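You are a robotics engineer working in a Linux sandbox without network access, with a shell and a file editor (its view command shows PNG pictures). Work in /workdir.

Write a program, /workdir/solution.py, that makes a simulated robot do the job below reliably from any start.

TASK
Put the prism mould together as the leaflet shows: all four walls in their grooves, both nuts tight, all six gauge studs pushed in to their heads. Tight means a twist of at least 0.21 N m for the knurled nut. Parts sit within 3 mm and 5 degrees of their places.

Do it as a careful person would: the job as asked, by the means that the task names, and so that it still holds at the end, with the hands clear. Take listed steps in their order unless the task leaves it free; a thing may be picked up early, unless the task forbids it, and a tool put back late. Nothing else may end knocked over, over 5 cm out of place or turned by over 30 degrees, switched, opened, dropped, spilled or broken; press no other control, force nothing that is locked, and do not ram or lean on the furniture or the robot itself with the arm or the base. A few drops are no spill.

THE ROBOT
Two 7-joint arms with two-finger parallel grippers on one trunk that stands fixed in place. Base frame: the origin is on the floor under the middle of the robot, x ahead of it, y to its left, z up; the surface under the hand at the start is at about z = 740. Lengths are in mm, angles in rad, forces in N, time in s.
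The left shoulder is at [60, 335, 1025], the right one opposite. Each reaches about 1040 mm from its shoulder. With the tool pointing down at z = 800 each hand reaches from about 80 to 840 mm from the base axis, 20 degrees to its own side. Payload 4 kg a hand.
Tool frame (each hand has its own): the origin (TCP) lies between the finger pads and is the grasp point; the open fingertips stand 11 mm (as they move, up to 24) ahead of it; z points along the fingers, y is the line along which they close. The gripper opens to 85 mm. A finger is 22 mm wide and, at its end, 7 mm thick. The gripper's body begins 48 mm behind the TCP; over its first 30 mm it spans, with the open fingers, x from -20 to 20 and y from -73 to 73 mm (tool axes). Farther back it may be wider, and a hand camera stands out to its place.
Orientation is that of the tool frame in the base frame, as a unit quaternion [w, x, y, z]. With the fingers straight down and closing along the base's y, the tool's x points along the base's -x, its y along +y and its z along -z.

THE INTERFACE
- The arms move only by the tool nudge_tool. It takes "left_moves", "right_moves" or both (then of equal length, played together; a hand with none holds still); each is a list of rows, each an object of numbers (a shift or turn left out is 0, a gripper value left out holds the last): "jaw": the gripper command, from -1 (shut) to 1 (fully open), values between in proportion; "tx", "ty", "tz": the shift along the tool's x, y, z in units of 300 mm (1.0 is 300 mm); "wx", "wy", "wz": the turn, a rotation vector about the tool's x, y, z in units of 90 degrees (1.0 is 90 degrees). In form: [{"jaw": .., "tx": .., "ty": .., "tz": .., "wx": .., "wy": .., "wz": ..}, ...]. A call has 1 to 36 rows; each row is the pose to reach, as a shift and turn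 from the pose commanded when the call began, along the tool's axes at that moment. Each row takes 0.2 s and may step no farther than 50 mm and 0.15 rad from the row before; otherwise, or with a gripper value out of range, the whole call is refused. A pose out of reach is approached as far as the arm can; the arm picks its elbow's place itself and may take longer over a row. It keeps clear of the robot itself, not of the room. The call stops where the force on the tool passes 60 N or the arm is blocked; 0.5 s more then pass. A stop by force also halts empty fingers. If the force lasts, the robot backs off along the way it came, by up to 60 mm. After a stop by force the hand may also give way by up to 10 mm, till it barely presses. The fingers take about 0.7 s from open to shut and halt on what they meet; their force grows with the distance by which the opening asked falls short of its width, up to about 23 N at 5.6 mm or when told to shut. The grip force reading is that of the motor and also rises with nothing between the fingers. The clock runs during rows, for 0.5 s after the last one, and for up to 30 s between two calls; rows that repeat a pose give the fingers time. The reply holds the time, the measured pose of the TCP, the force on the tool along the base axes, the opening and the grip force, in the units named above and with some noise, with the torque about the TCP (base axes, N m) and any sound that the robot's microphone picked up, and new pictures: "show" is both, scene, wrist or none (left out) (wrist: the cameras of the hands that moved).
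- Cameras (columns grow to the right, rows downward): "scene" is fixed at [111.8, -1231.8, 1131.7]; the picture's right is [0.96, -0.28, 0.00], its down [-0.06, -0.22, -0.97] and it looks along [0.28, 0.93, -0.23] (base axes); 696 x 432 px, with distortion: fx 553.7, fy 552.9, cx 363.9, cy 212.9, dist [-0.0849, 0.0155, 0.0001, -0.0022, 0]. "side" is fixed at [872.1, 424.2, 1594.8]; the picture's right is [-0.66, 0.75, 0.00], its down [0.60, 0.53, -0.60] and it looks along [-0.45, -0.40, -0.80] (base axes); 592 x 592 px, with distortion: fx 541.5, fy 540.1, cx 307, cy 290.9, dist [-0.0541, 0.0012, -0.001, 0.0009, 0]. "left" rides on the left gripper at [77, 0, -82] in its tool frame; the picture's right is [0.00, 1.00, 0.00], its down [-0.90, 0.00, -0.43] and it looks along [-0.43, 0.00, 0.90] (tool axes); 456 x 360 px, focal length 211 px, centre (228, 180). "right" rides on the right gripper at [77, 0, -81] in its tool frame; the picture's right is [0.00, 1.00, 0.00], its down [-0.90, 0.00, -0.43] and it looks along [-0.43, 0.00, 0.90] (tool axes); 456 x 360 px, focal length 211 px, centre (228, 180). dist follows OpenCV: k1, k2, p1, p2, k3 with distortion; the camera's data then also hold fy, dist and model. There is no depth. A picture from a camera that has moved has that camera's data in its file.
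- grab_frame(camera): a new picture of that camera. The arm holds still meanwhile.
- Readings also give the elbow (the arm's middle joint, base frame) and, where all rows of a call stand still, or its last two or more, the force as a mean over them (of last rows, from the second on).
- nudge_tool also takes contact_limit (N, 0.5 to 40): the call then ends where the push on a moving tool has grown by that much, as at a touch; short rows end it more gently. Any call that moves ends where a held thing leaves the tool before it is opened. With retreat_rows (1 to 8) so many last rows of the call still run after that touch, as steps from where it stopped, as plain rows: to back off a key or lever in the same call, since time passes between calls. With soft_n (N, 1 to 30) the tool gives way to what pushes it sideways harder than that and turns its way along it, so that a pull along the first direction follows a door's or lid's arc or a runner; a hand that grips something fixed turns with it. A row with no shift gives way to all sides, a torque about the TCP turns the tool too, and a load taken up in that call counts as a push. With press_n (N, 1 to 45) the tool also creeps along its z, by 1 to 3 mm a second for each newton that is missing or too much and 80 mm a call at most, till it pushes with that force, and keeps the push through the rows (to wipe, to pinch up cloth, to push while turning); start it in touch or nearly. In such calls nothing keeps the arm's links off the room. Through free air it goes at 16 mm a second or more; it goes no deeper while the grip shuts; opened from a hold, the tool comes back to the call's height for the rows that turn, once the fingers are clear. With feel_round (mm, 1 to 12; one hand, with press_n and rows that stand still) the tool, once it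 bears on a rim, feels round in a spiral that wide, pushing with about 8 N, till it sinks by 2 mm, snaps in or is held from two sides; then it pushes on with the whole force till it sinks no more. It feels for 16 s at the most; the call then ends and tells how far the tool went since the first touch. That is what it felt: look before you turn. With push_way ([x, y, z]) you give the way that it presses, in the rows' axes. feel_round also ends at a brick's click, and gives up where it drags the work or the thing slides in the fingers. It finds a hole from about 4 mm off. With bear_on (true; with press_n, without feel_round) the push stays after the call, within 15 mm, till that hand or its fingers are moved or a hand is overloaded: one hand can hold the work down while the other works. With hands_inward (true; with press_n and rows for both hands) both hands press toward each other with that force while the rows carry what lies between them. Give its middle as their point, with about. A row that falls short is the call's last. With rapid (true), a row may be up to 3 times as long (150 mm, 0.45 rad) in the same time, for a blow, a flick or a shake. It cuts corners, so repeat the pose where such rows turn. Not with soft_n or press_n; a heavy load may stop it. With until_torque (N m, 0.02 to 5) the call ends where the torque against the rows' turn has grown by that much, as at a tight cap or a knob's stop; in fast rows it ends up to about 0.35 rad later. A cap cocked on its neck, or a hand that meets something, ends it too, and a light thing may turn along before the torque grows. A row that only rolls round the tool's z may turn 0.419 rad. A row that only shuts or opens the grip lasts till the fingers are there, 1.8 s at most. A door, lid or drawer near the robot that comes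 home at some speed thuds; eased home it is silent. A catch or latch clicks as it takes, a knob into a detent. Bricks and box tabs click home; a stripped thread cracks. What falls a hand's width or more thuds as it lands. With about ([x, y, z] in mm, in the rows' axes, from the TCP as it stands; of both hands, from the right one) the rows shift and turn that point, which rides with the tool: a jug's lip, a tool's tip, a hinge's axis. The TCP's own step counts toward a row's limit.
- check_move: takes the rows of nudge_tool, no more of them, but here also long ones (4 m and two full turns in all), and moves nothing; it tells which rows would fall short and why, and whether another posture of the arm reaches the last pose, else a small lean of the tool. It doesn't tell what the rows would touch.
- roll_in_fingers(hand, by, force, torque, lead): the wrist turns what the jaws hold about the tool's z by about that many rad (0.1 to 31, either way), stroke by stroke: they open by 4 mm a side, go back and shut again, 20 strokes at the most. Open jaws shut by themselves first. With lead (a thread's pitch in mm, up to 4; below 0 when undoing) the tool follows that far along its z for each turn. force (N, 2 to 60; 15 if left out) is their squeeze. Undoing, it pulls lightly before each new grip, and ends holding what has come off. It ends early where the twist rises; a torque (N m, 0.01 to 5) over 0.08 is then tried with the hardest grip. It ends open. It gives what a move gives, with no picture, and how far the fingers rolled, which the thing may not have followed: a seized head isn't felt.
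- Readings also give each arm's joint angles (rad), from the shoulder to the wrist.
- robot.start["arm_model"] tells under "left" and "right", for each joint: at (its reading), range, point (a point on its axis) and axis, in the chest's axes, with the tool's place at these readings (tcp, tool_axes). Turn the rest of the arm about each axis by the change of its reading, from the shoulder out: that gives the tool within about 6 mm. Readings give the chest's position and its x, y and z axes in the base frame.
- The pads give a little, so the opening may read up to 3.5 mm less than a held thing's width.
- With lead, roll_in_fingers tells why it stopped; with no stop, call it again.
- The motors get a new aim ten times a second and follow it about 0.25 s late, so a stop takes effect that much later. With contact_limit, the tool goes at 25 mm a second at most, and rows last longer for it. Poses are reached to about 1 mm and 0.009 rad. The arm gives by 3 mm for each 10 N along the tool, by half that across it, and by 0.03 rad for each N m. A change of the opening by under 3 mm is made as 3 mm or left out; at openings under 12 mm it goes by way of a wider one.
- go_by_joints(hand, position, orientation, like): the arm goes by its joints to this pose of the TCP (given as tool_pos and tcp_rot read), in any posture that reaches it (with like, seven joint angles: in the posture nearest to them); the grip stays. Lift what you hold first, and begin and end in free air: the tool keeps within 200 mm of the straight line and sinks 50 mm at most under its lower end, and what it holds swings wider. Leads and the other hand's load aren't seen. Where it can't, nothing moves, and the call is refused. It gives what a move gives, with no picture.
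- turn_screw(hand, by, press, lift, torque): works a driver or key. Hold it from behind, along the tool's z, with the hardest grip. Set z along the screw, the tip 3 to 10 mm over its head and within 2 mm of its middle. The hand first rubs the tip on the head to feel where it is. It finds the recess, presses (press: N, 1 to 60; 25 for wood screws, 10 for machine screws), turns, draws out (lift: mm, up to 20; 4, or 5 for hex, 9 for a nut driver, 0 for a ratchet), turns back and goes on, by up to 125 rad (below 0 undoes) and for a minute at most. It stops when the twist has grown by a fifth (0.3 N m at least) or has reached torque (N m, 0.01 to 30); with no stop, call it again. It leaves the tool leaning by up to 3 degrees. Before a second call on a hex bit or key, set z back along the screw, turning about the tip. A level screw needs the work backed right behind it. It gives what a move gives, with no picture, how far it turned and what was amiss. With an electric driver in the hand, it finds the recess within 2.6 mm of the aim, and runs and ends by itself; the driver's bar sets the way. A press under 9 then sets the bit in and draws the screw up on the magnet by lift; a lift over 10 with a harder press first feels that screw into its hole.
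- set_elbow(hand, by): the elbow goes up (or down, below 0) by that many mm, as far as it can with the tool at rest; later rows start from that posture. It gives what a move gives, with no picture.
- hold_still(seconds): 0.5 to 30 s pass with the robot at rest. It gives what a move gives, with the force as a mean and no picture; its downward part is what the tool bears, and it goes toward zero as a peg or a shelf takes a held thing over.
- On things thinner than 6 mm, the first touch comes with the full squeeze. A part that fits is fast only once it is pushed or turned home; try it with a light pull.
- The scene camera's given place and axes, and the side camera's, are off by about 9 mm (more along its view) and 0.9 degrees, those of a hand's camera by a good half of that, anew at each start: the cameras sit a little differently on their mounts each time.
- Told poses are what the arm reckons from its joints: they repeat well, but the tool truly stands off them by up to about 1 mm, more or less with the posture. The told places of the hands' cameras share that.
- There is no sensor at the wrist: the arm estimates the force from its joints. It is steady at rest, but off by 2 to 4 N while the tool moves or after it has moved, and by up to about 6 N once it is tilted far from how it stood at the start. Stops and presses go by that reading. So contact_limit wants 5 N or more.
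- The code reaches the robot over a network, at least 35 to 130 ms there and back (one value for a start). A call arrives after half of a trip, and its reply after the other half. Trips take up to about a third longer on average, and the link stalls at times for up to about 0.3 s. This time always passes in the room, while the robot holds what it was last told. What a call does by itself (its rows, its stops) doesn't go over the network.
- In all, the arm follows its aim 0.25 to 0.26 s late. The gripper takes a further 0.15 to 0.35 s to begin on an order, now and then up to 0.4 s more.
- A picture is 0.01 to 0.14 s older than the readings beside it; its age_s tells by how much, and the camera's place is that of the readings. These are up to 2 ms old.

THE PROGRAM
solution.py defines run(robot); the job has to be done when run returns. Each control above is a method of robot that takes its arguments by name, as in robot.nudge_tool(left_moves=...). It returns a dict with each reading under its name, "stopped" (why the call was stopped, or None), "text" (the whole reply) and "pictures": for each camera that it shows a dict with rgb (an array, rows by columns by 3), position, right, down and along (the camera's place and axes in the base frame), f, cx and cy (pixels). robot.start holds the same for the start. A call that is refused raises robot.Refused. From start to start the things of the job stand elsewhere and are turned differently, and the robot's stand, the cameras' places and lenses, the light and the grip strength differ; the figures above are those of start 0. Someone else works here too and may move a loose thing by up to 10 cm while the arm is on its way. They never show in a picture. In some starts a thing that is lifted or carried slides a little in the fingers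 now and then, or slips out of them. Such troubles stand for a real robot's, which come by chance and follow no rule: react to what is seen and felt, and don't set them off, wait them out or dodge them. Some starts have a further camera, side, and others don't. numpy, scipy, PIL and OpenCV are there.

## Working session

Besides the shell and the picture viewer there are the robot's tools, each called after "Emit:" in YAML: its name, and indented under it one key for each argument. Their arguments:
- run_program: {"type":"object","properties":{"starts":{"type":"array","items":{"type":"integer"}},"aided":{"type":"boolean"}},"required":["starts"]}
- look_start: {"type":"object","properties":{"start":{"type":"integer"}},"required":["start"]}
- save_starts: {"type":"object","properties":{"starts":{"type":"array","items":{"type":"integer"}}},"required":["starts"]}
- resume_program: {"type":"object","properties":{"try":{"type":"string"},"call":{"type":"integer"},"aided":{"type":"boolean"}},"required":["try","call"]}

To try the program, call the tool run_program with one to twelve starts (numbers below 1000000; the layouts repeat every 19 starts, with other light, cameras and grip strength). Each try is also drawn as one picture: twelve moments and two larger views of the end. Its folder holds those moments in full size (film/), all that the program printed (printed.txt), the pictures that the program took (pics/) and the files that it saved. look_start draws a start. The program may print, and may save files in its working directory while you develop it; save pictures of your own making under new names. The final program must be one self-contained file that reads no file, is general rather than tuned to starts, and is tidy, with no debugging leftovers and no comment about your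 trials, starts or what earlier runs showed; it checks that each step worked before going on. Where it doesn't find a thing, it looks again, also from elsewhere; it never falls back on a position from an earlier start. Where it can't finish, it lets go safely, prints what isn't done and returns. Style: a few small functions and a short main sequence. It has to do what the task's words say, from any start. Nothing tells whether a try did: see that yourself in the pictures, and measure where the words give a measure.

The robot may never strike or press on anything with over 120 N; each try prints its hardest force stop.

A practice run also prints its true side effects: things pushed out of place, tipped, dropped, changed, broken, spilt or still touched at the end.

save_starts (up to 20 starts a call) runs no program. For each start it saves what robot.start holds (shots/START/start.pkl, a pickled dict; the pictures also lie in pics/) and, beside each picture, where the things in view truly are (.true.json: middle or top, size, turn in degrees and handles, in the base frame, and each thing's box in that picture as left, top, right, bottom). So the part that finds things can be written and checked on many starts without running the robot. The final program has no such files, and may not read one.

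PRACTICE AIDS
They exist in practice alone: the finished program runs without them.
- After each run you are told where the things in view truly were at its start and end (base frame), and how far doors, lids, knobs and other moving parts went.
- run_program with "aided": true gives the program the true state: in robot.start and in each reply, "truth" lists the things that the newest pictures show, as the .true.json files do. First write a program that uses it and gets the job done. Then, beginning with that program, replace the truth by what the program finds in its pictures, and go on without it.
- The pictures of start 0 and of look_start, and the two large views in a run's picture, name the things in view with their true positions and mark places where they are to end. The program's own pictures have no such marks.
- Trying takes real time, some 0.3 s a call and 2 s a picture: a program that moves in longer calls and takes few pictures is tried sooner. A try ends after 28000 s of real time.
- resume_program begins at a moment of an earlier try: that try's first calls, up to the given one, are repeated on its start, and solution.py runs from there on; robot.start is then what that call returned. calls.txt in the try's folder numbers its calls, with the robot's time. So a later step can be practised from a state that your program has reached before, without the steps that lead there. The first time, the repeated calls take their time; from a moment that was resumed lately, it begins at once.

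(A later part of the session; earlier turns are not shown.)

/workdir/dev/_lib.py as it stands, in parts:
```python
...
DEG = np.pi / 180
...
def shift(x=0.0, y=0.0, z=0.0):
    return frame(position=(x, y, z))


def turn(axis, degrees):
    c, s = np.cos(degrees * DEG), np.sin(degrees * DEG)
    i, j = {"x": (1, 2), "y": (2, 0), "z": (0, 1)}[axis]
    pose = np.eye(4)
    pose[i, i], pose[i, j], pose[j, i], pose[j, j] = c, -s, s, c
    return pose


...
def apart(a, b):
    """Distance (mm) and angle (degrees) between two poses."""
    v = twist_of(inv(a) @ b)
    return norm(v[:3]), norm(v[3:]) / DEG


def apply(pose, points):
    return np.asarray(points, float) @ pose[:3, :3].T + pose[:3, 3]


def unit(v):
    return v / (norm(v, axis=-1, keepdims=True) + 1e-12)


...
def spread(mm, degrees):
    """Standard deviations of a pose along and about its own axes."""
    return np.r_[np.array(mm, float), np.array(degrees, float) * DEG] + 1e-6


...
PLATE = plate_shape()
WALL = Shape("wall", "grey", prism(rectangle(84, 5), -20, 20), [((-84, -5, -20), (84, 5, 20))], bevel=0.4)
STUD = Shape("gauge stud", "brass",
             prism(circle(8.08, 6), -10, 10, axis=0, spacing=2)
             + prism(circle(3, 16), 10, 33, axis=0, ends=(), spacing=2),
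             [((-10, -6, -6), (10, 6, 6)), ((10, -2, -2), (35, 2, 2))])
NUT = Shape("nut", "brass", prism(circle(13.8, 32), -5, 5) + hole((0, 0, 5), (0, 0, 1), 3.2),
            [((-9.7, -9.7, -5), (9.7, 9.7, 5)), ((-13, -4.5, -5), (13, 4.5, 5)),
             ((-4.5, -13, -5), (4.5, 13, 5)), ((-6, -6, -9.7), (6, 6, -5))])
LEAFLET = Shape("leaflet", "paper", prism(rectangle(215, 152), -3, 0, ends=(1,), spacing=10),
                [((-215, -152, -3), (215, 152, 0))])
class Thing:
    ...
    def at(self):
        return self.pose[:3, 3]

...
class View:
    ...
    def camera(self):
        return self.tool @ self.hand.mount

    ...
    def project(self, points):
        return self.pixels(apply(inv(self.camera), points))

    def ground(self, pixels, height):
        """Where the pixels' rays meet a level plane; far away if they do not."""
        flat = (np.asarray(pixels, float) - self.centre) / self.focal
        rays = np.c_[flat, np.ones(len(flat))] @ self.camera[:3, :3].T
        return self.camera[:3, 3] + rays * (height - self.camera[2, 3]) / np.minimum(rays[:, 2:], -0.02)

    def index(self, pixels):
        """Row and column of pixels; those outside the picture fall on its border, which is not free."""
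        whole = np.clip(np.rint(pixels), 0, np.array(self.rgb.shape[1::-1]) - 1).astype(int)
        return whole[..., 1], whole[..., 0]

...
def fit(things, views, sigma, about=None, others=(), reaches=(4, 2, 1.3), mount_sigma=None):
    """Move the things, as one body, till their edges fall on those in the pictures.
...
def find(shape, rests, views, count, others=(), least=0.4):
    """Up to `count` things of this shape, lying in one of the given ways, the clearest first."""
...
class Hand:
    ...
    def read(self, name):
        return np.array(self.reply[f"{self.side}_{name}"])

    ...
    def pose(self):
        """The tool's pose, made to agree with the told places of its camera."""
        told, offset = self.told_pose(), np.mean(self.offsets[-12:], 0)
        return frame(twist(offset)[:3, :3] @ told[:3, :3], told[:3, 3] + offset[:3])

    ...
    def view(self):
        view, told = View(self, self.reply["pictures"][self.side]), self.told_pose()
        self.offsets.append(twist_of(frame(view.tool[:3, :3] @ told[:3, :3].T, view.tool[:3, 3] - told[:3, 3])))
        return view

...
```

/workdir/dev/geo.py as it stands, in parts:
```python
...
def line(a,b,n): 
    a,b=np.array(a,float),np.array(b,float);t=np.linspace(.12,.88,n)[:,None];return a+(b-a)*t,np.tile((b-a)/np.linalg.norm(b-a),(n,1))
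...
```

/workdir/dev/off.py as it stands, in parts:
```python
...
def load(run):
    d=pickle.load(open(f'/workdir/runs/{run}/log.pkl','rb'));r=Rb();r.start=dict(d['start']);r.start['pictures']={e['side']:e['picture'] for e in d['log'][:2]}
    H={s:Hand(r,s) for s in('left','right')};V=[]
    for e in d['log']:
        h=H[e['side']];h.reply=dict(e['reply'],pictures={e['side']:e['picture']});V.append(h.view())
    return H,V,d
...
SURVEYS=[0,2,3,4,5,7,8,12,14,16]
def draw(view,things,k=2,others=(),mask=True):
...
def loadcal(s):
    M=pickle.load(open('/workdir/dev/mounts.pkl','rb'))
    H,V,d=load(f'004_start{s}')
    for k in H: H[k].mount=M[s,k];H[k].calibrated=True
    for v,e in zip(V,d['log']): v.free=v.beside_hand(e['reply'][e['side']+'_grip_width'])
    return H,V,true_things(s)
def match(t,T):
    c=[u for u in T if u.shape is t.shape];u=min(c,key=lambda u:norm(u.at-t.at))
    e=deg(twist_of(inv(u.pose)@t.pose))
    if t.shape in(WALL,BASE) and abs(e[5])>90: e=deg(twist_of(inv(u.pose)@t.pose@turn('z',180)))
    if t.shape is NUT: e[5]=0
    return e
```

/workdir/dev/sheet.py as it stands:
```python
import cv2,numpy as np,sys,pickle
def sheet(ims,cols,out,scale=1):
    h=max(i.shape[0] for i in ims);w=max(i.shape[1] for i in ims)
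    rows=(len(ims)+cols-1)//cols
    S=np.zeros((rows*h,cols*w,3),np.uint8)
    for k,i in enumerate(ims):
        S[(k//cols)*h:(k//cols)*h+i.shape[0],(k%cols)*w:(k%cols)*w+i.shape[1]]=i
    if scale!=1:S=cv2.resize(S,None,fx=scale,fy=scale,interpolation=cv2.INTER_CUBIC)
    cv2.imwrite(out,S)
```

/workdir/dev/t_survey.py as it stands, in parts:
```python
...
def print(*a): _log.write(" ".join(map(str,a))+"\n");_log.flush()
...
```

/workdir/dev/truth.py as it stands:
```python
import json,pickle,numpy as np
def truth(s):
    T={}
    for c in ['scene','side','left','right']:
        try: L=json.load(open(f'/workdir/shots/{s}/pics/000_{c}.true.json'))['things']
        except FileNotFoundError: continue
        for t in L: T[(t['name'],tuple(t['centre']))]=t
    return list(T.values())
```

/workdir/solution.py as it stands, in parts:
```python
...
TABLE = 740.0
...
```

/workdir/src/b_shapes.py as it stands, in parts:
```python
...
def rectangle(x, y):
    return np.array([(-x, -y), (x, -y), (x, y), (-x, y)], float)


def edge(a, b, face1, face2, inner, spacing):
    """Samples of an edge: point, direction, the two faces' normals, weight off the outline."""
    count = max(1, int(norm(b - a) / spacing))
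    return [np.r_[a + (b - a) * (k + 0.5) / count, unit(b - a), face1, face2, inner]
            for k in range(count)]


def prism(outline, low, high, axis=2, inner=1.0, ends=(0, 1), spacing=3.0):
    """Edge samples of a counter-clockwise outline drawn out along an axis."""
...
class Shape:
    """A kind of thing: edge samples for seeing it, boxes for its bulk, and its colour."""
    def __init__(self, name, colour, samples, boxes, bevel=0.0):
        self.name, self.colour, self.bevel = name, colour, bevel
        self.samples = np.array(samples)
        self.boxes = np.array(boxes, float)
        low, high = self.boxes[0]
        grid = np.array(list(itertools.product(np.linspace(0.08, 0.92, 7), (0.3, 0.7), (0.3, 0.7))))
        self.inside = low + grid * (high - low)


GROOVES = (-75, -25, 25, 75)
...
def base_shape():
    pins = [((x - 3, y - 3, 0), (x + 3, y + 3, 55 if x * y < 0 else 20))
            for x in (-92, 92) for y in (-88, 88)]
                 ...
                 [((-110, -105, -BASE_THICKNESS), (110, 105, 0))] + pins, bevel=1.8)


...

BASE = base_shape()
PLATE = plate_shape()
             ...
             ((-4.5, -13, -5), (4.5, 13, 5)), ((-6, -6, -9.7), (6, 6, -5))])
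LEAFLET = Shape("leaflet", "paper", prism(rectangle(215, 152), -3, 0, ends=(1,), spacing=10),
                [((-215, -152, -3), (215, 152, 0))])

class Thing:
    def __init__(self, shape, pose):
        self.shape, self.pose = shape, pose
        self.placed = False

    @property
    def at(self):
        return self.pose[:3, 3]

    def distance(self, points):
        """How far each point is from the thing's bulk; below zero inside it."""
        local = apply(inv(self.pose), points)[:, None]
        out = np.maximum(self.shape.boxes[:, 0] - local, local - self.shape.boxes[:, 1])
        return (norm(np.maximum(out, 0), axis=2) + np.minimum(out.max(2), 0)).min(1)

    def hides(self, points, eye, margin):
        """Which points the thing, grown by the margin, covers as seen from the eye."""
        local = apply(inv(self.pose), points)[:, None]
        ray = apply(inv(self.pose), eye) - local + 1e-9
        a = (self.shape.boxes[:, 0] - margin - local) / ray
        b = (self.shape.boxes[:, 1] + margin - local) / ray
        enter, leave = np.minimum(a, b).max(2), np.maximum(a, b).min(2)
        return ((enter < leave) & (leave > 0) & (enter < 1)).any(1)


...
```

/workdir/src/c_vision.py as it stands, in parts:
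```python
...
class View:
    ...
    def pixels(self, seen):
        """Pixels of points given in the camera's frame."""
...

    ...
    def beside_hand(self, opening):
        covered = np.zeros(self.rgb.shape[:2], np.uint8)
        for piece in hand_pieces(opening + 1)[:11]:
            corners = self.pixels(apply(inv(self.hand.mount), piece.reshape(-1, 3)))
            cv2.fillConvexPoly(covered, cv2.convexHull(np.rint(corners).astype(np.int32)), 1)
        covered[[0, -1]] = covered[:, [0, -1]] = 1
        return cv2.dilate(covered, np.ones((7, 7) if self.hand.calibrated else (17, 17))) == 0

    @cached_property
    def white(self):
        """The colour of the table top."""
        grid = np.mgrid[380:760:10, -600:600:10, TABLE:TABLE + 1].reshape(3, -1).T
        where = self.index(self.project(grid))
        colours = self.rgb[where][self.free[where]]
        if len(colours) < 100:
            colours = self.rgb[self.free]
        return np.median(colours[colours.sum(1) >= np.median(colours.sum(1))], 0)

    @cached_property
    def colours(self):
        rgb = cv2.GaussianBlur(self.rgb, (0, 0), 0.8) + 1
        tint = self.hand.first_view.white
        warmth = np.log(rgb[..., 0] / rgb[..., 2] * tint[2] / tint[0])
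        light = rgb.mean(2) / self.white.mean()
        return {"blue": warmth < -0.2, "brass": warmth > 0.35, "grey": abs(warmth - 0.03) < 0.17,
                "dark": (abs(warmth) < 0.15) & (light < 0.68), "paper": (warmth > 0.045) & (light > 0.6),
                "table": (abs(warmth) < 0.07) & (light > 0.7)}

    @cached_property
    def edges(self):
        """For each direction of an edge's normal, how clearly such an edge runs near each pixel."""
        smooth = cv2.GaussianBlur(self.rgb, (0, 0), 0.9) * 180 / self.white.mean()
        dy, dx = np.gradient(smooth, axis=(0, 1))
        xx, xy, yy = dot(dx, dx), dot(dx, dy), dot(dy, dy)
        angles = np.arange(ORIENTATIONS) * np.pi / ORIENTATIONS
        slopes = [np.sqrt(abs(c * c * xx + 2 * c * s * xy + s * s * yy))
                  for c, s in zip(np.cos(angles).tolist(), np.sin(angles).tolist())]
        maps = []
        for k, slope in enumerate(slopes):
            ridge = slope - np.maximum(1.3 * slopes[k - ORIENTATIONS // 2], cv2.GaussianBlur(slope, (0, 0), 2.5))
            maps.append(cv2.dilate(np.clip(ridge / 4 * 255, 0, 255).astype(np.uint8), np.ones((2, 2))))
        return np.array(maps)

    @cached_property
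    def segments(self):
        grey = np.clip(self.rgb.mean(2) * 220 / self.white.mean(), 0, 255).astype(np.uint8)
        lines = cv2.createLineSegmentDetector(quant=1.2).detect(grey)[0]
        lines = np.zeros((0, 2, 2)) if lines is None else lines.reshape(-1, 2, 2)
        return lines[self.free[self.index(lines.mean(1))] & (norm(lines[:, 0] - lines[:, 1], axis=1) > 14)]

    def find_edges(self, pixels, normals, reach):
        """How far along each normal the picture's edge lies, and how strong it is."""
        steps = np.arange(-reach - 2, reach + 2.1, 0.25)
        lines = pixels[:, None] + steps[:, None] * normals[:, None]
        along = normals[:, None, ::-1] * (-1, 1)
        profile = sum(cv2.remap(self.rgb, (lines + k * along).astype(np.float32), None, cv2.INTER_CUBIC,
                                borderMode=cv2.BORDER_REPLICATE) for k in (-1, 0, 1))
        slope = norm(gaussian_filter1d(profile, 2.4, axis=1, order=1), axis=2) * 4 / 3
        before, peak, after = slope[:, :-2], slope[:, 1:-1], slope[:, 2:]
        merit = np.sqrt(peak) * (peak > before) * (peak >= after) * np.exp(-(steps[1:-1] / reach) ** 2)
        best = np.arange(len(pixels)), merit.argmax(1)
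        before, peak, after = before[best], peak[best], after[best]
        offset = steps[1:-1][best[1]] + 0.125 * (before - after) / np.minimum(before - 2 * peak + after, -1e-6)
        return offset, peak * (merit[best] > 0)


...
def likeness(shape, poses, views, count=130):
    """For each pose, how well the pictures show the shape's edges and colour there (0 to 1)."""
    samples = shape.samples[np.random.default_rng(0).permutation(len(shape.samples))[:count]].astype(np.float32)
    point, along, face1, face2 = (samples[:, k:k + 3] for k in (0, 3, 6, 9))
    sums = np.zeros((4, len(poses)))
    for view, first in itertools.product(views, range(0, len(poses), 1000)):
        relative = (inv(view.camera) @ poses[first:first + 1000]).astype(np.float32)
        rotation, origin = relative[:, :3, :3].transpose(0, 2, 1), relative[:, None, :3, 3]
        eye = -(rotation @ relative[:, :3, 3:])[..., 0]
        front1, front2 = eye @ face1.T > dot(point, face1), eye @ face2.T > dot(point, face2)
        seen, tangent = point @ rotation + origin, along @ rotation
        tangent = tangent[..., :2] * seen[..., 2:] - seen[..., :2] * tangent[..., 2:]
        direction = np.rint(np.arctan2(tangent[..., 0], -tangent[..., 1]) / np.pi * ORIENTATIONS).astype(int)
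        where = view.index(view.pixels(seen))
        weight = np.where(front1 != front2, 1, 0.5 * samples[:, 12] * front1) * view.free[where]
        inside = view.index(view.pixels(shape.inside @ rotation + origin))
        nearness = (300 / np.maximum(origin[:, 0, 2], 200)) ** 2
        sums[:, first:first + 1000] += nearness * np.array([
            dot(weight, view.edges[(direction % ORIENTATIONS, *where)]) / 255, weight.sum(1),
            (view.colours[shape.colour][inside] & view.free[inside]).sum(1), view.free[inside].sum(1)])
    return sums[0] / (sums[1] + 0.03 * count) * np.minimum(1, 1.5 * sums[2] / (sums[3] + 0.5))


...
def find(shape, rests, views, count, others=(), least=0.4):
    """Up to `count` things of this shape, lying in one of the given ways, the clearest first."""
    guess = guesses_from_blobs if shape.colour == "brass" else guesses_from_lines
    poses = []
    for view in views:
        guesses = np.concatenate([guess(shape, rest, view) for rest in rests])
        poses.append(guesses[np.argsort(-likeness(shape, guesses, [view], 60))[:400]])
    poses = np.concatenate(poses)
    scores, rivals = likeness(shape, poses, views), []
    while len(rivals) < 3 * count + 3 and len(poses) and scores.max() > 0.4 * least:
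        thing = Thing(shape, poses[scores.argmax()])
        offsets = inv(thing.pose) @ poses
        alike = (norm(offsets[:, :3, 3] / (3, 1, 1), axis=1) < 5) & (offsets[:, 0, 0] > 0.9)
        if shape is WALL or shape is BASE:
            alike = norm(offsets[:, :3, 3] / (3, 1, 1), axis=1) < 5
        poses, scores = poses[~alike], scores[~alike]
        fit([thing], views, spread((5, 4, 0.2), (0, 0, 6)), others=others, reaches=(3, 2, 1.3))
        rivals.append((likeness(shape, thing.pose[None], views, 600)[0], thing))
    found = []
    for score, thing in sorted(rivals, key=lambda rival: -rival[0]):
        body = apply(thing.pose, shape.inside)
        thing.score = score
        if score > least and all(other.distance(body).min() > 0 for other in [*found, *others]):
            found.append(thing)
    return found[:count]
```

View /workdir/view/a.png

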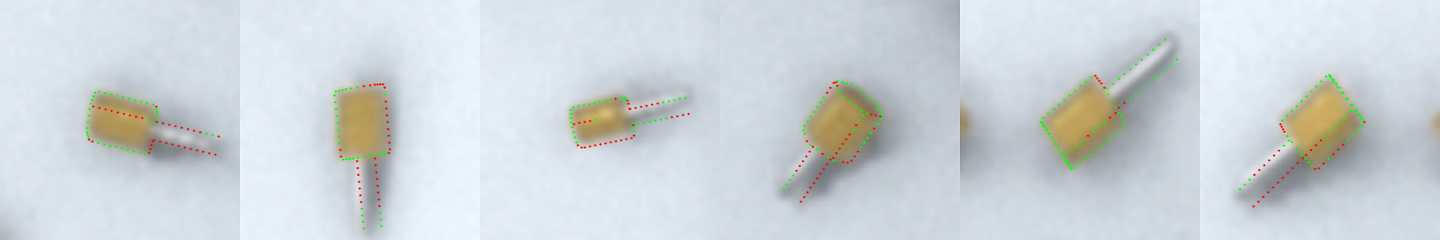

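View /workdir/view/b.png

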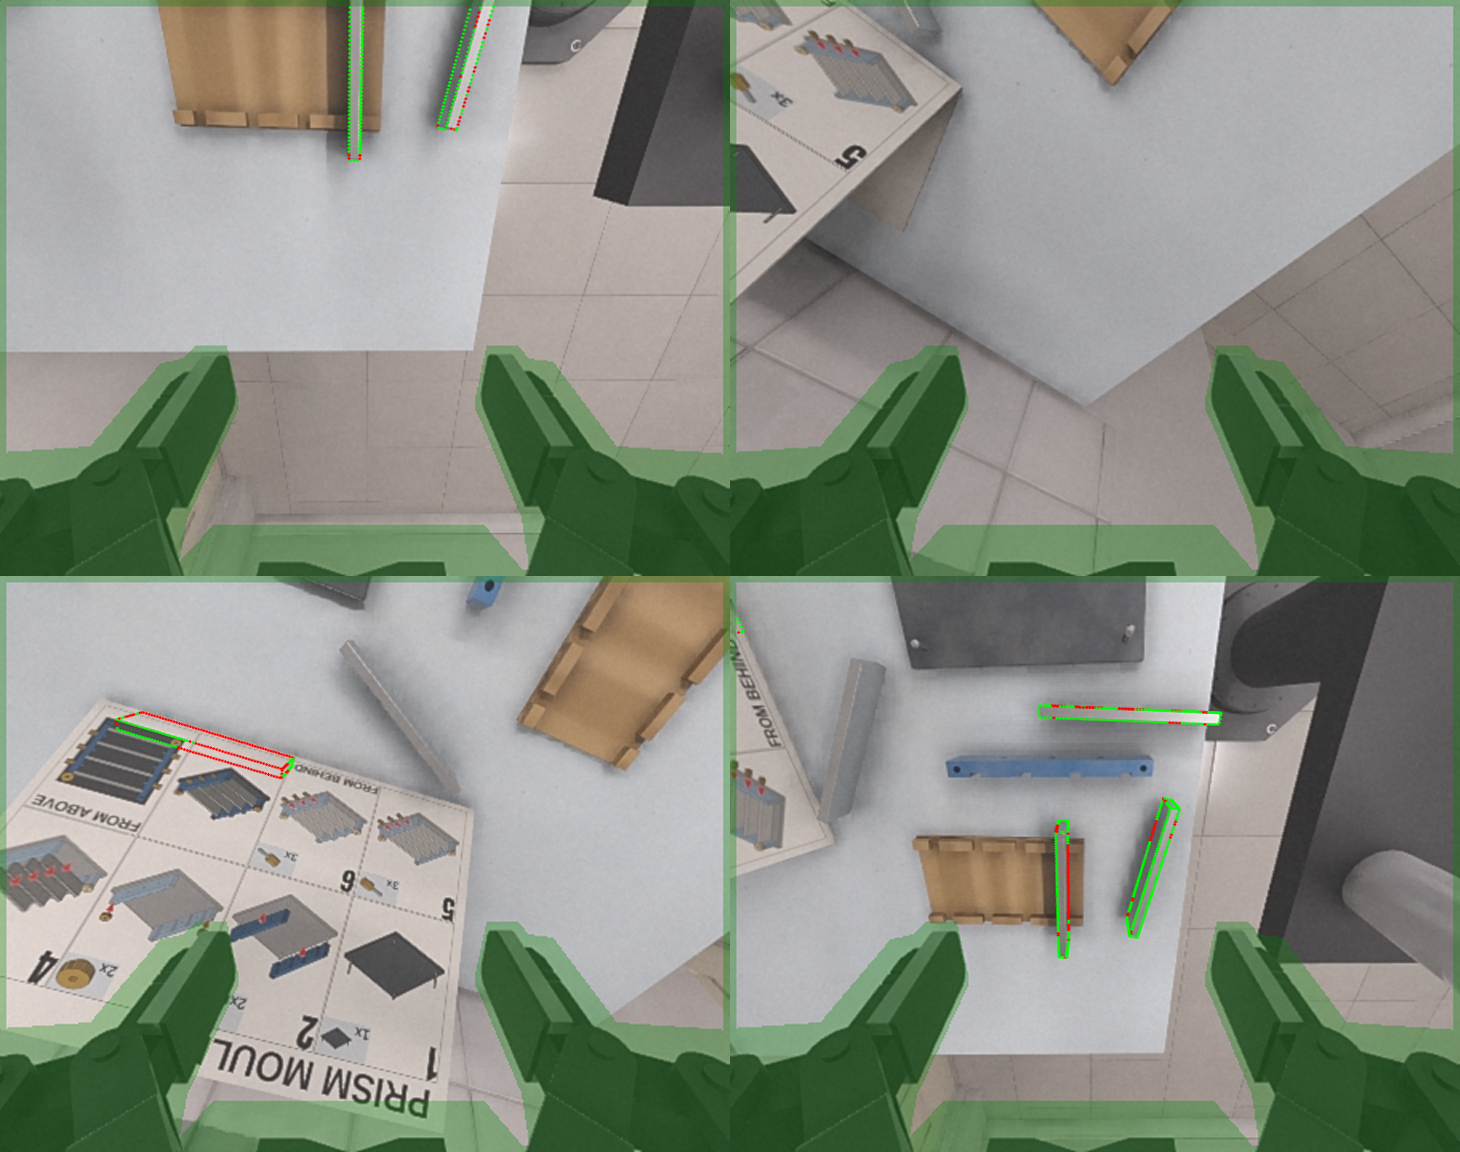

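```bash
cd /workdir && grep -h leaflet -A0 view/truth.txt; cat > dev/l1.py <<'EOF'
from off import *
H,V,T=loadcal(0)
LV=[]
for k in range(5):
    p=pickle.load(open(f'/workdir/runs/002_start0/leaf{k}.pkl','rb'))
    if k==0: print([x for x in p], [x for x in p['pic']])
    side='left' if p['pic']['position'][1]>0 else 'right'
    print(p['pic']['position'],p.get('side'))
v=V[12]
a,b=v.ground([(472/1.6,(808-576)/1.6),(107/1.6,(700-576)/1.6)],740.5)
print(a,b,norm(a-b))
d=unit(a-b)
P=shift(*(a+b)/2)@turn('z',np.arctan2(-d[1],-d[0])/DEG)@turn('x',60)@shift(0,152)
L=Thing(LEAFLET,P);print(P)
def rect(v,P,k=1.6):
    g=np.mgrid[175:-175:-1/k,-235:235:1/k];pts=np.stack([g[1],g[0],0*g[0]],-1)
    px=v.project(apply(P,pts.reshape(-1,3))).reshape(*g[0].shape,2).astype(np.float32)
    im=cv2.remap(v.rgb[...,::-1].copy(),px,None,cv2.INTER_CUBIC).clip(0,255).astype(np.uint8)
    for x in range(-200,201,50): cv2.line(im,(int((x+235)*k),0),(int((x+235)*k),12),(0,0,255));cv2.line(im,(int((x+235)*k),im.shape[0]),(int((x+235)*k),im.shape[0]-12),(0,0,255))
    for y in range(-150,151,50): cv2.line(im,(0,int((175-y)*k)),(12,int((175-y)*k)),(0,0,255))
    return im
print(fit([L],V,spread((8,8,8),(3,1,2)),about=L.pose,reaches=(6,4,3,2,1.3)));print(L.pose, np.arcsin(L.pose[2,1])/DEG, apply(L.pose,[(-215,-152,0),(215,152,0)]))
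sheet([rect(V[i],L.pose) for i in(0,1,4,12)],2,'/workdir/view/a.png')
EOF
cd dev && python3 l1.py
```

```text
   leaflet [420, 193, 265] [(798, -103, 873, -89)]
['pic', 'p', 'R', 'r'] ['position', 'right', 'down', 'along', 'f', 'cx', 'cy', 'age_s', 'rgb']
[578.4  59.4 932.7] None
[617.6 130.5 903.1] None
[618.   -9.9 903.1] None
[588.4 129.9 863. ] None
[587.7  -9.8 862.6] None
[736.19 269.82 740.5 ] [ 768.23 -143.34  740.5 ] 414.40738153194786
[[  0.08   0.5   -0.86 827.98]
 [ -1.     0.04  -0.07  69.11]
 [  0.     0.87   0.5  872.14]
 [  0.     0.     0.     1.  ]]
0.7923427777185483
[[  0.07   0.54  -0.84 831.47]
 [ -1.     0.04  -0.06  73.41]
 [  0.     0.84   0.54 872.71]
 [  0.     0.     0.     1.  ]] 57.34115370093607 [[ 733.95  281.74  744.58]
 [ 928.98 -134.92 1000.84]]
```

View /workdir/view/a.png

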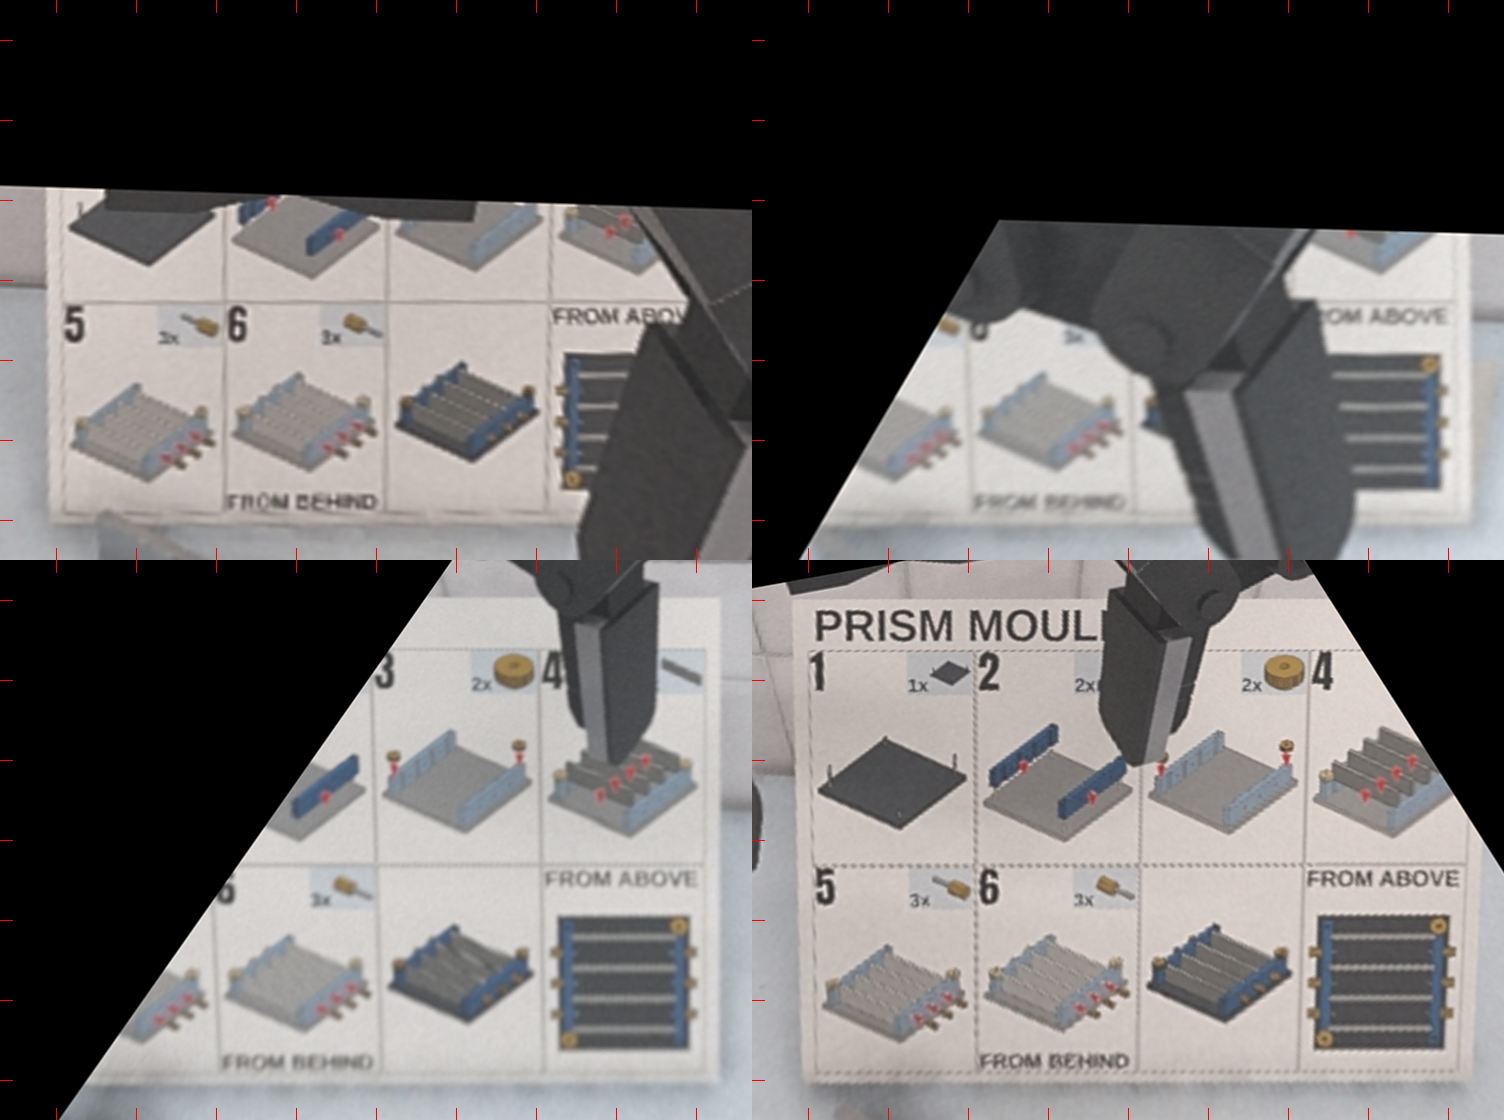

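```bash
cd /workdir && python3 - <<'EOF'
import re
p='src/b_shapes.py';s=open(p).read()
old=s[s.index('LEAFLET = Shape'):s.index('class Thing')]
s=s.replace(old,'LEAFLET = leaflet_shape()\n\n\n')
s=s.replace('BASE = base_shape()','''def leaflet_shape():
    up = np.array([0, 0, 1.0])
    rules = [((x, -141, 0), (x, 115, 0)) for x in (-101, 0, 101)] + [((-202, y, 0), (202, y, 0)) for y in (-13, 115)]
    printed = [sample for a, b in np.array(rules, float) for sample in edge(a, b, up, up, 1.0, 10)]
    return Shape("leaflet", "paper", prism(rectangle(210, 148.5), -2, 0, ends=(1,), spacing=10) + printed,
                 [((-210, -148.5, -2), (210, 148.5, 0))])


BASE = base_shape()''')
open(p,'w').write(s)
EOF
cat > dev/l2.py <<'EOF'
from off import *
rest=shift(z=742)@turn('x',60)@shift(0,148.5)
ims=[]
for s in SURVEYS:
    H,V,T=loadcal(s);t0=time.time()
    F=find(LEAFLET,[rest],V,2,least=.1);L=F[0];t1=time.time()-t0;P0=L.pose
    q=fit([L],V,spread((8,8,8),(3,1,2)),about=L.pose,reaches=(6,4,3,2,1.3))
    print(s,[round(t.score,2) for t in F],'%.0fs q%.2f'%(t1,q),L.at,'yaw',np.arctan2(L.pose[1,0],L.pose[0,0])/DEG,'slope %.1f'%(np.arcsin(L.pose[2,1])/DEG),apply(L.pose,[(0,-148.5,0),(0,148.5,0)])[:,2],np.round(apart(P0,L.pose),1))
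    ims+=[draw(V[12],[L],1),draw(V[4],[L],1)]
sheet(ims[:12],4,'/workdir/view/a.png',.85)
EOF
cd dev && python3 l2.py
```

```text
0 [np.float64(0.74), np.float64(0.55)] 6s q0.86 [825.49  68.36 872.76] yaw -85.83414052859251 slope 59.4 [ 744.9  1000.63] [2.  0.6]
2 [np.float64(0.58), np.float64(0.57)] 5s q0.89 [964.14 124.95 873.09] yaw -89.37387559419166 slope 58.9 [ 745.94 1000.24] [2.4 1.3]
3 [np.float64(0.79), np.float64(0.56)] 6s q0.93 [911.36  64.47 872.58] yaw -91.17042111601884 slope 58.9 [745.38 999.79] [1.7 1.1]
4 [np.float64(0.72), np.float64(0.5)] 6s q0.80 [862.92  90.23 873.45] yaw -87.52148646752178 slope 59.5 [ 745.46 1001.45] [3.  0.7]
5 [np.float64(0.73), np.float64(0.53)] 5s q0.90 [965.02 -29.21 872.05] yaw -87.26464876232785 slope 59.5 [744.16 999.94] [2.  0.6]
7 [np.float64(0.67), np.float64(0.59)] 5s q0.93 [913.99  61.53 873.32] yaw -86.78659904216981 slope 59.2 [ 745.75 1000.88] [2.5 0.8]
8 [np.float64(0.68), np.float64(0.54)] 5s q0.87 [932.52 -61.59 872.24] yaw -96.32819651885096 slope 58.7 [745.31 999.17] [1.5 1.4]
12 [np.float64(0.85), np.float64(0.59)] 5s q0.88 [905.61  16.11 871.81] yaw -94.05062976046699 slope 59.4 [744.03 999.59] [1.  0.7]
14 [np.float64(0.64), np.float64(0.57)] 5s q0.83 [920.85  47.18 872.03] yaw -94.80274906673266 slope 59.4 [744.28 999.79] [1.4 0.7]
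16 [np.float64(0.65), np.float64(0.55)] 5s q0.85 [855.62 -97.57 873.88] yaw -79.92531350237262 slope 59.3 [ 746.19 1001.57] [3.  0.7]
```

View /workdir/view/a.png

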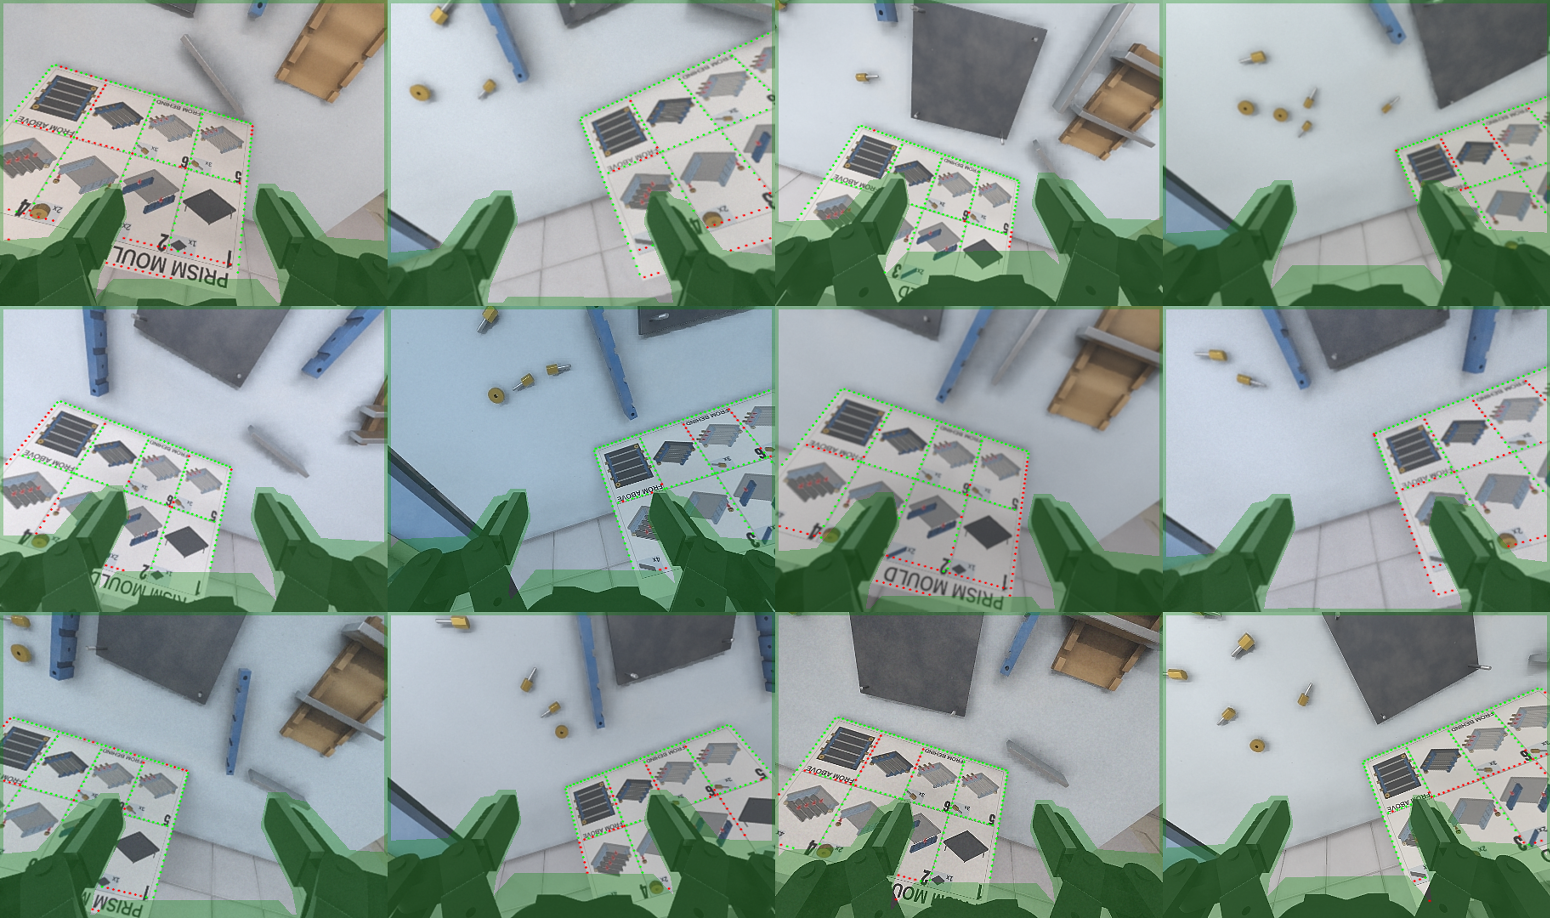

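```bash
cd /workdir && python3 - <<'EOF'
p='src/c_vision.py';s=open(p).read()
s=s.replace('''        fit([thing], views, spread((5, 4, 0.2), (0, 0, 6)), others=others, reaches=(3, 2, 1.3))
        rivals.append((likeness(shape, thing.pose[None], views, 600)[0], thing))
''','''        share = fit([thing], views, spread((5, 4, 0.2), (0, 0, 6)), others=others, reaches=(3, 2, 1.3))
        thing.share=share
        rivals.append((np.sqrt(share * likeness(shape, thing.pose[None], views, 600)[0]), thing))
''')
open(p,'w').write(s)
EOF
cat > dev/d1.py <<'EOF'
from off import *
REST={LEAFLET:[shift(z=872.7)@turn('x',59.3)],PLATE:[shift(z=760)],WALL:[shift(z=760),shift(z=766)],STUD:[shift(z=747)],NUT:[shift(z=749.7)]}
for s in [int(a) for a in sys.argv[1:]] or SURVEYS:
    H,V,T=loadcal(s);oth=[t for t in T if t.shape is BASE]
    line=''
    for sh,n in((LEAFLET,1),(PLATE,2),(WALL,4),(NUT,2),(STUD,6)):
        t0=time.time();F=find(sh,REST[sh],V,n+1,oth,least=.2);oth=oth+F[:n]
        txt=[]
        for t in F:
            if sh is LEAFLET: txt.append('%.2f'%t.score);continue
            e=match(t,T)
            if sh is STUD and abs(e[5])>90: e[0]-=25;e[5]=e[5]%360-180
            good=norm(e[:3])<3.5 and abs(e[5])<6
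            txt.append('%.2f%s'%(t.score,'' if good else str(e[[0,1,2,5]].round().astype(int)).replace('  ',' ') if norm(e[:3])<30 else 'X'))
        line+=' | '+sh.name[-4:]+' '+' '.join(txt)
    print(s,line,flush=True)
EOF
cd dev && (python3 d1.py 0 2 3 4 5 > o1.txt & sleep 2; python3 d1.py 7 8 12 14 16 > o2.txt; wait; cat o1.txt o2.txt)
```

```text
0  | flet 0.83 0.44 | late 0.85 0.78 | wall 0.81 0.80 0.75 0.56X | nut 0.90 0.88 0.51X | stud 0.76 0.73 0.72 0.71 0.70 0.68 0.35X
2  | flet 0.81 0.42 | late 0.85 0.77 | wall 0.78 0.78 0.72 0.68 0.56X | nut 0.91 0.86 0.41X | stud 0.78 0.72[1 2 0 6] 0.71 0.70 0.70[ 1 1 0 -6] 0.69
3  | flet 0.88 0.52 | late 0.90 0.85 | wall 0.83 0.77 0.72 0.67 0.62X | nut 0.91 0.86 0.49X | stud 0.84 0.82 0.81 0.78 0.77 0.76 0.45X
4  | flet 0.76 0.41 | late 0.87 0.79 | wall 0.79 0.78 0.73 0.73 0.58X | nut 0.88 0.86 0.44X | stud 0.79 0.77 0.73 0.71 0.70[0 2 0 8] 0.66
5  | flet 0.86 | late 0.87 0.85 | wall 0.86 0.79 0.75 0.69 0.59X | nut 0.91 0.90 0.43X | stud 0.83 0.79 0.75[-1 0 0 -6] 0.75 0.71 0.67[ 0 1 0 -9] 0.48X
7  | flet 0.83 0.52 | late 0.79 0.78 | wall 0.81 0.79 0.75 0.75 0.56X | nut 0.89 0.87 0.49X | stud 0.85 0.80 0.79 0.78 0.78 0.77 0.48X
8  | flet 0.81 0.50 | late 0.78 0.77 | wall 0.86 0.74 0.73 0.71[-1 2 -6 0] 0.61[ 1 -10  0  0] | nut 0.92 0.81 0.49X | stud 0.79 0.77[-2 0 0 -7] 0.75 0.74 0.73[-2 0 0 7] 0.71[-3 -1 0 -7]
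12  | flet 0.86 0.47 | late 0.86 0.77 | wall 0.85 0.83 0.81 0.80 0.57X | nut 0.87 0.84 0.40X | stud 0.78 0.72 0.70 0.70[ 0 -2 0 9] 0.67[ 0 -1 0 -7] 0.62 0.45X
14  | flet 0.83 0.65 | late 0.82 0.69 | wall 0.74 0.69 0.68 0.67 0.62X | nut 0.80 0.78 0.40X | stud 0.76 0.76 0.73 0.73 0.72 0.71[-1 2 0 -7] 0.53X
16  | flet 0.85 0.44 | late 0.82 0.81 | wall 0.82 0.77 0.74 0.67 0.64X | nut 0.86 0.84 0.45X | stud 0.84 0.82 0.78 0.75 0.74 0.74 0.50X
```

```bash
cd /workdir && cat > dev/d3.py <<'EOF'
from off import *
ims=[]
for s in (0,3,5,14,16,8):
    H,V,T=loadcal(s)
    W=[t for t in T if t.shape is WALL]
    w=max(W,key=lambda t:t.at[0])
    vs=sorted([v for v in V if v.free[v.index(v.project(w.at))]],key=lambda v:norm(v.camera[:3,3]-w.at))[:3]
    for v in vs:
        rgb=cv2.GaussianBlur(v.rgb,(0,0),1.0)+1;tint=v.white
        warm=np.log(rgb[...,0]/rgb[...,2]*tint[2]/tint[0])
        c=v.project(w.at).astype(int)
        for im in (v.rgb[...,::-1].clip(0,255).astype(np.uint8),cv2.cvtColor((warm*700+100).clip(0,255).astype(np.uint8),cv2.COLOR_GRAY2BGR)):
            im=cv2.copyMakeBorder(im,80,80,80,80,0);ims.append(im[c[1]:c[1]+160,c[0]:c[0]+160])
    while len(ims)%6: ims.append(ims[-1]*0)
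sheet(ims,6,'/workdir/view/a.png',1.3)
EOF
cd dev && python3 d3.py
```

```text
(no output)
```

View /workdir/view/a.png

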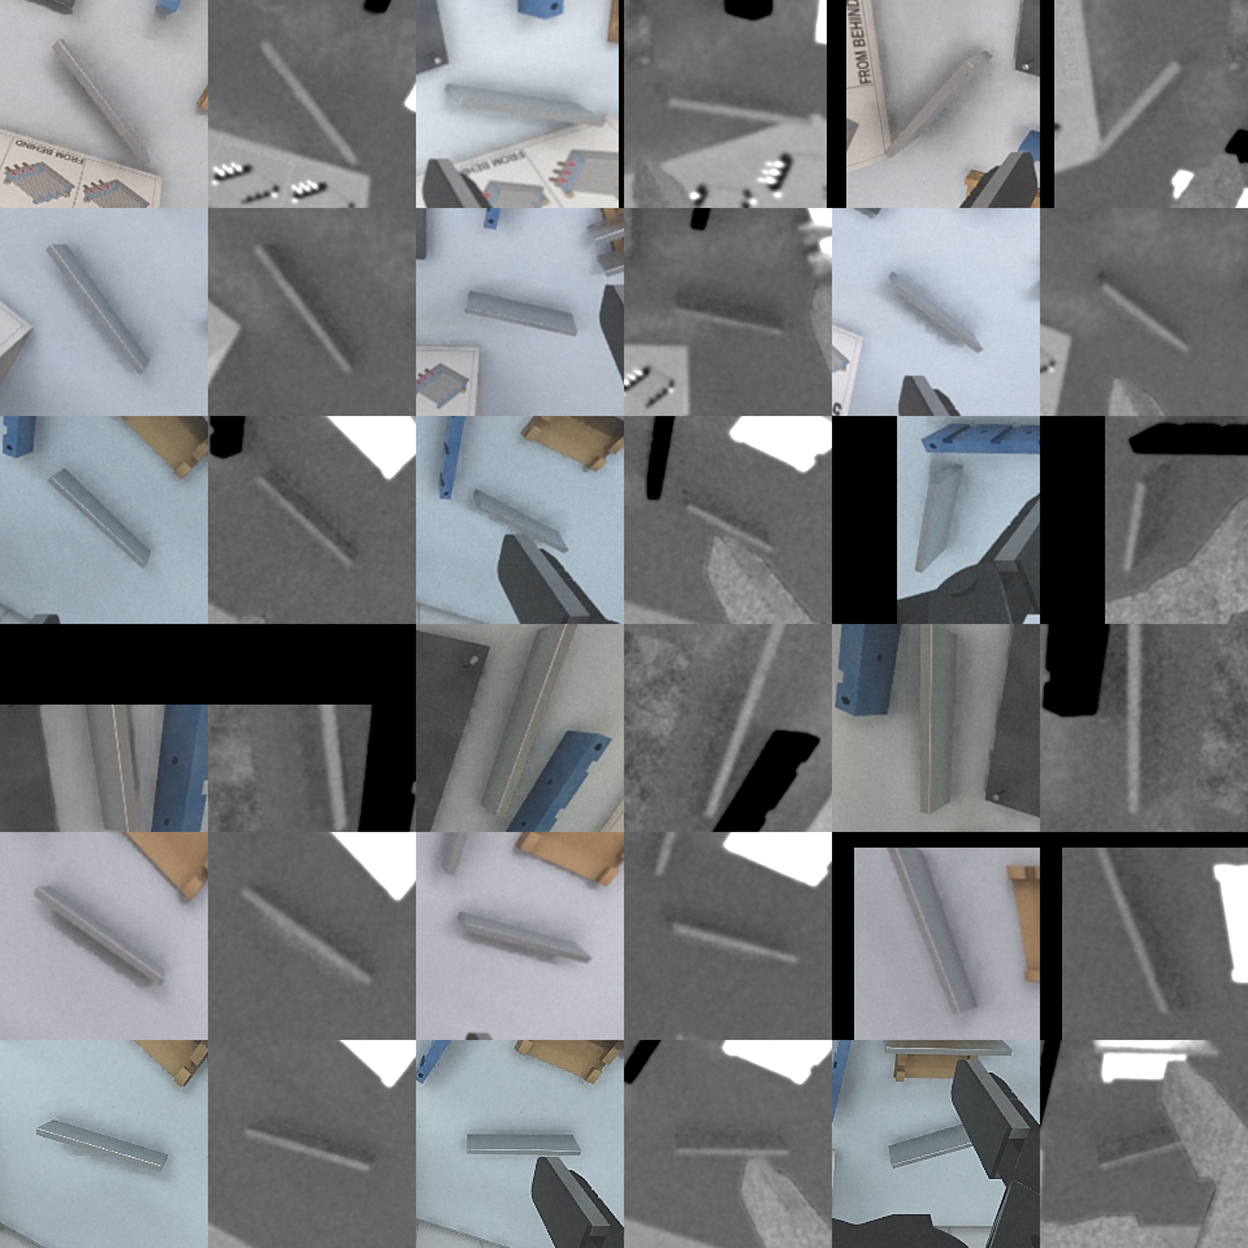

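```bash
cd /workdir && python3 - <<'EOF'
p='src/c_vision.py';s=open(p).read()
old=s[s.index('    @cached_property\n    def white'):s.index('    @cached_property\n    def edges')]
new='''    @cached_property
    def table_colours(self):
        grid = np.mgrid[380:740:10, -600:600:10, TABLE:TABLE + 1].reshape(3, -1).T
        where = self.index(self.project(grid))
        colours = self.rgb[where][self.free[where]]
        return 1 + (colours if len(colours) > 100 else self.rgb[self.free])

    @cached_property
    def balanced(self):
        """The picture scaled so that the table top is 1 in each colour."""
        first = self.hand.first_view.table_colours
        tint = np.median(first / first.mean(1, keepdims=True), 0)
        return (self.rgb + 1) / np.float32(tint * np.percentile(self.table_colours.mean(1), 75))

    @cached_property
    def channels(self):
        """Lightness and stretched colour differences, which tell steel from a shadow."""
        return self.balanced @ np.float32([(100, 500, -100), (100, 0, 200), (100, -500, -100)])

    @cached_property
    def colours(self):
        rgb = cv2.GaussianBlur(self.balanced, (0, 0), 0.8)
        warmth, light = np.log(rgb[..., 0] / rgb[..., 2]), rgb.mean(2)
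        return {"blue": warmth < -0.2, "brass": warmth > 0.35, "steel": (warmth > 0.03) & (warmth < 0.27),
                "dark": (abs(warmth - 0.05) < 0.2) & (light < 0.68), "paper": (warmth > 0.03) & (light > 0.6),
                "table": (abs(warmth) < 0.05) & (light > 0.65)}

'''
s=s.replace(old,new)
s=s.replace("smooth = cv2.GaussianBlur(self.rgb, (0, 0), 0.9) * 180 / self.white.mean()","smooth = cv2.GaussianBlur(self.channels, (0, 0), 0.9)")
s=s.replace('''        grey = np.clip(self.rgb.mean(2) * 220 / self.white.mean(), 0, 255).astype(np.uint8)
        lines = cv2.createLineSegmentDetector(quant=1.2).detect(grey)[0]
        lines = np.zeros((0, 2, 2)) if lines is None else lines.reshape(-1, 2, 2)
''','''        images = self.channels[..., 0] * 0.7, cv2.GaussianBlur(self.channels[..., 1], (0, 0), 0.8) + 128
        found = [cv2.createLineSegmentDetector(quant=1.2).detect(np.uint8(image.clip(0, 255)))[0] for image in images]
        lines = np.vstack([np.zeros((0, 2, 2))] + [part.reshape(-1, 2, 2) for part in found if part is not None])
''')
s=s.replace("cv2.remap(self.rgb, (lines","cv2.remap(self.channels, (lines")
s=s.replace("inside = view.index(view.pixels(shape.inside @ rotation + origin))","inside = view.index(view.pixels(shape.top @ rotation + origin))")
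open(p,'w').write(s)
p='src/b_shapes.py';s=open(p).read()
s=s.replace("        self.inside = low + grid * (high - low)\n","        self.inside = low + grid * (high - low)\n        self.top = np.c_[self.inside[::2, :2], np.full(len(grid) // 2, high[2])]\n")
s=s.replace('"grey"','"steel"')
open(p,'w').write(s)
EOF
cd dev && (python3 d1.py 0 2 3 4 5 > o1.txt & sleep 2; python3 d1.py 7 8 12 14 16 > o2.txt; wait; cat o1.txt o2.txt)
```

```text
0  | flet 0.82 0.49 | late 0.87 0.77 | wall 0.83 0.83 0.76 0.66 0.54X | nut 0.90 0.90 0.50X | stud 0.77 0.75 0.75 0.74 0.73 0.67 0.35X
2  | flet 0.83 0.41 | late 0.88 0.86 | wall 0.83 0.81 0.72 0.71 0.58X | nut 0.92 0.86 0.33X | stud 0.76 0.74 0.71 0.69 0.68 0.68
3  | flet 0.90 0.49 | late 0.91 0.87 | wall 0.85 0.84 0.83 0.78 0.62X | nut 0.92 0.88 0.46X | stud 0.83 0.82 0.79 0.77 0.77 0.75[-2 0 0 -7] 0.47X
4  | flet 0.78 0.46 | late 0.89 0.81 | wall 0.84 0.80 0.77 0.75 0.60X | nut 0.92 0.87 0.39X | stud 0.77 0.76 0.75 0.75 0.74 0.72
5  | flet 0.87 0.43 | late 0.90 0.88 | wall 0.89 0.82 0.79 0.72 0.58X | nut 0.92 0.91 0.39X | stud 0.79 0.78 0.76 0.75[-1 0 0 -7] 0.74 0.71[ 0 0 0 -8] 0.51X
7  | flet 0.83 0.55 | late 0.81 0.80 0.57X | wall 0.85 0.80 0.80 0.78 0.56X | nut 0.90 0.90 0.46X | stud 0.86 0.83 0.82 0.81 0.80 0.80
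8  | flet 0.83 0.49 | late 0.84 0.78 0.56X | wall 0.78 0.76 0.74 0.72[-1 2 -6 0] 0.54X | nut 0.93 0.81 0.44X | stud 0.80 0.79 0.78 0.77 0.76 0.73
12  | flet 0.88 0.50 | late 0.87 0.86 | wall 0.85 0.85 0.84 0.84 0.58X | nut 0.92 0.88 0.37X | stud 0.79 0.76 0.74 0.73 0.72[-1 -1 0 6] 0.71 0.48X
14  | flet 0.86 0.64 | late 0.84 0.70 | wall 0.78 0.76 0.75 0.70 0.58X | nut 0.80 0.78 0.39X | stud 0.76 0.75 0.72 0.72 0.70[-1 2 0 -6] 0.69[-1 1 0 9] 0.50X
16  | flet 0.86 0.47 | late 0.86 0.83 | wall 0.85 0.78 0.75 0.73 0.59X | nut 0.87 0.86 0.43X | stud 0.81 0.78 0.76 0.74 0.73 0.70[ 0 0 0 -8] 0.50X
```

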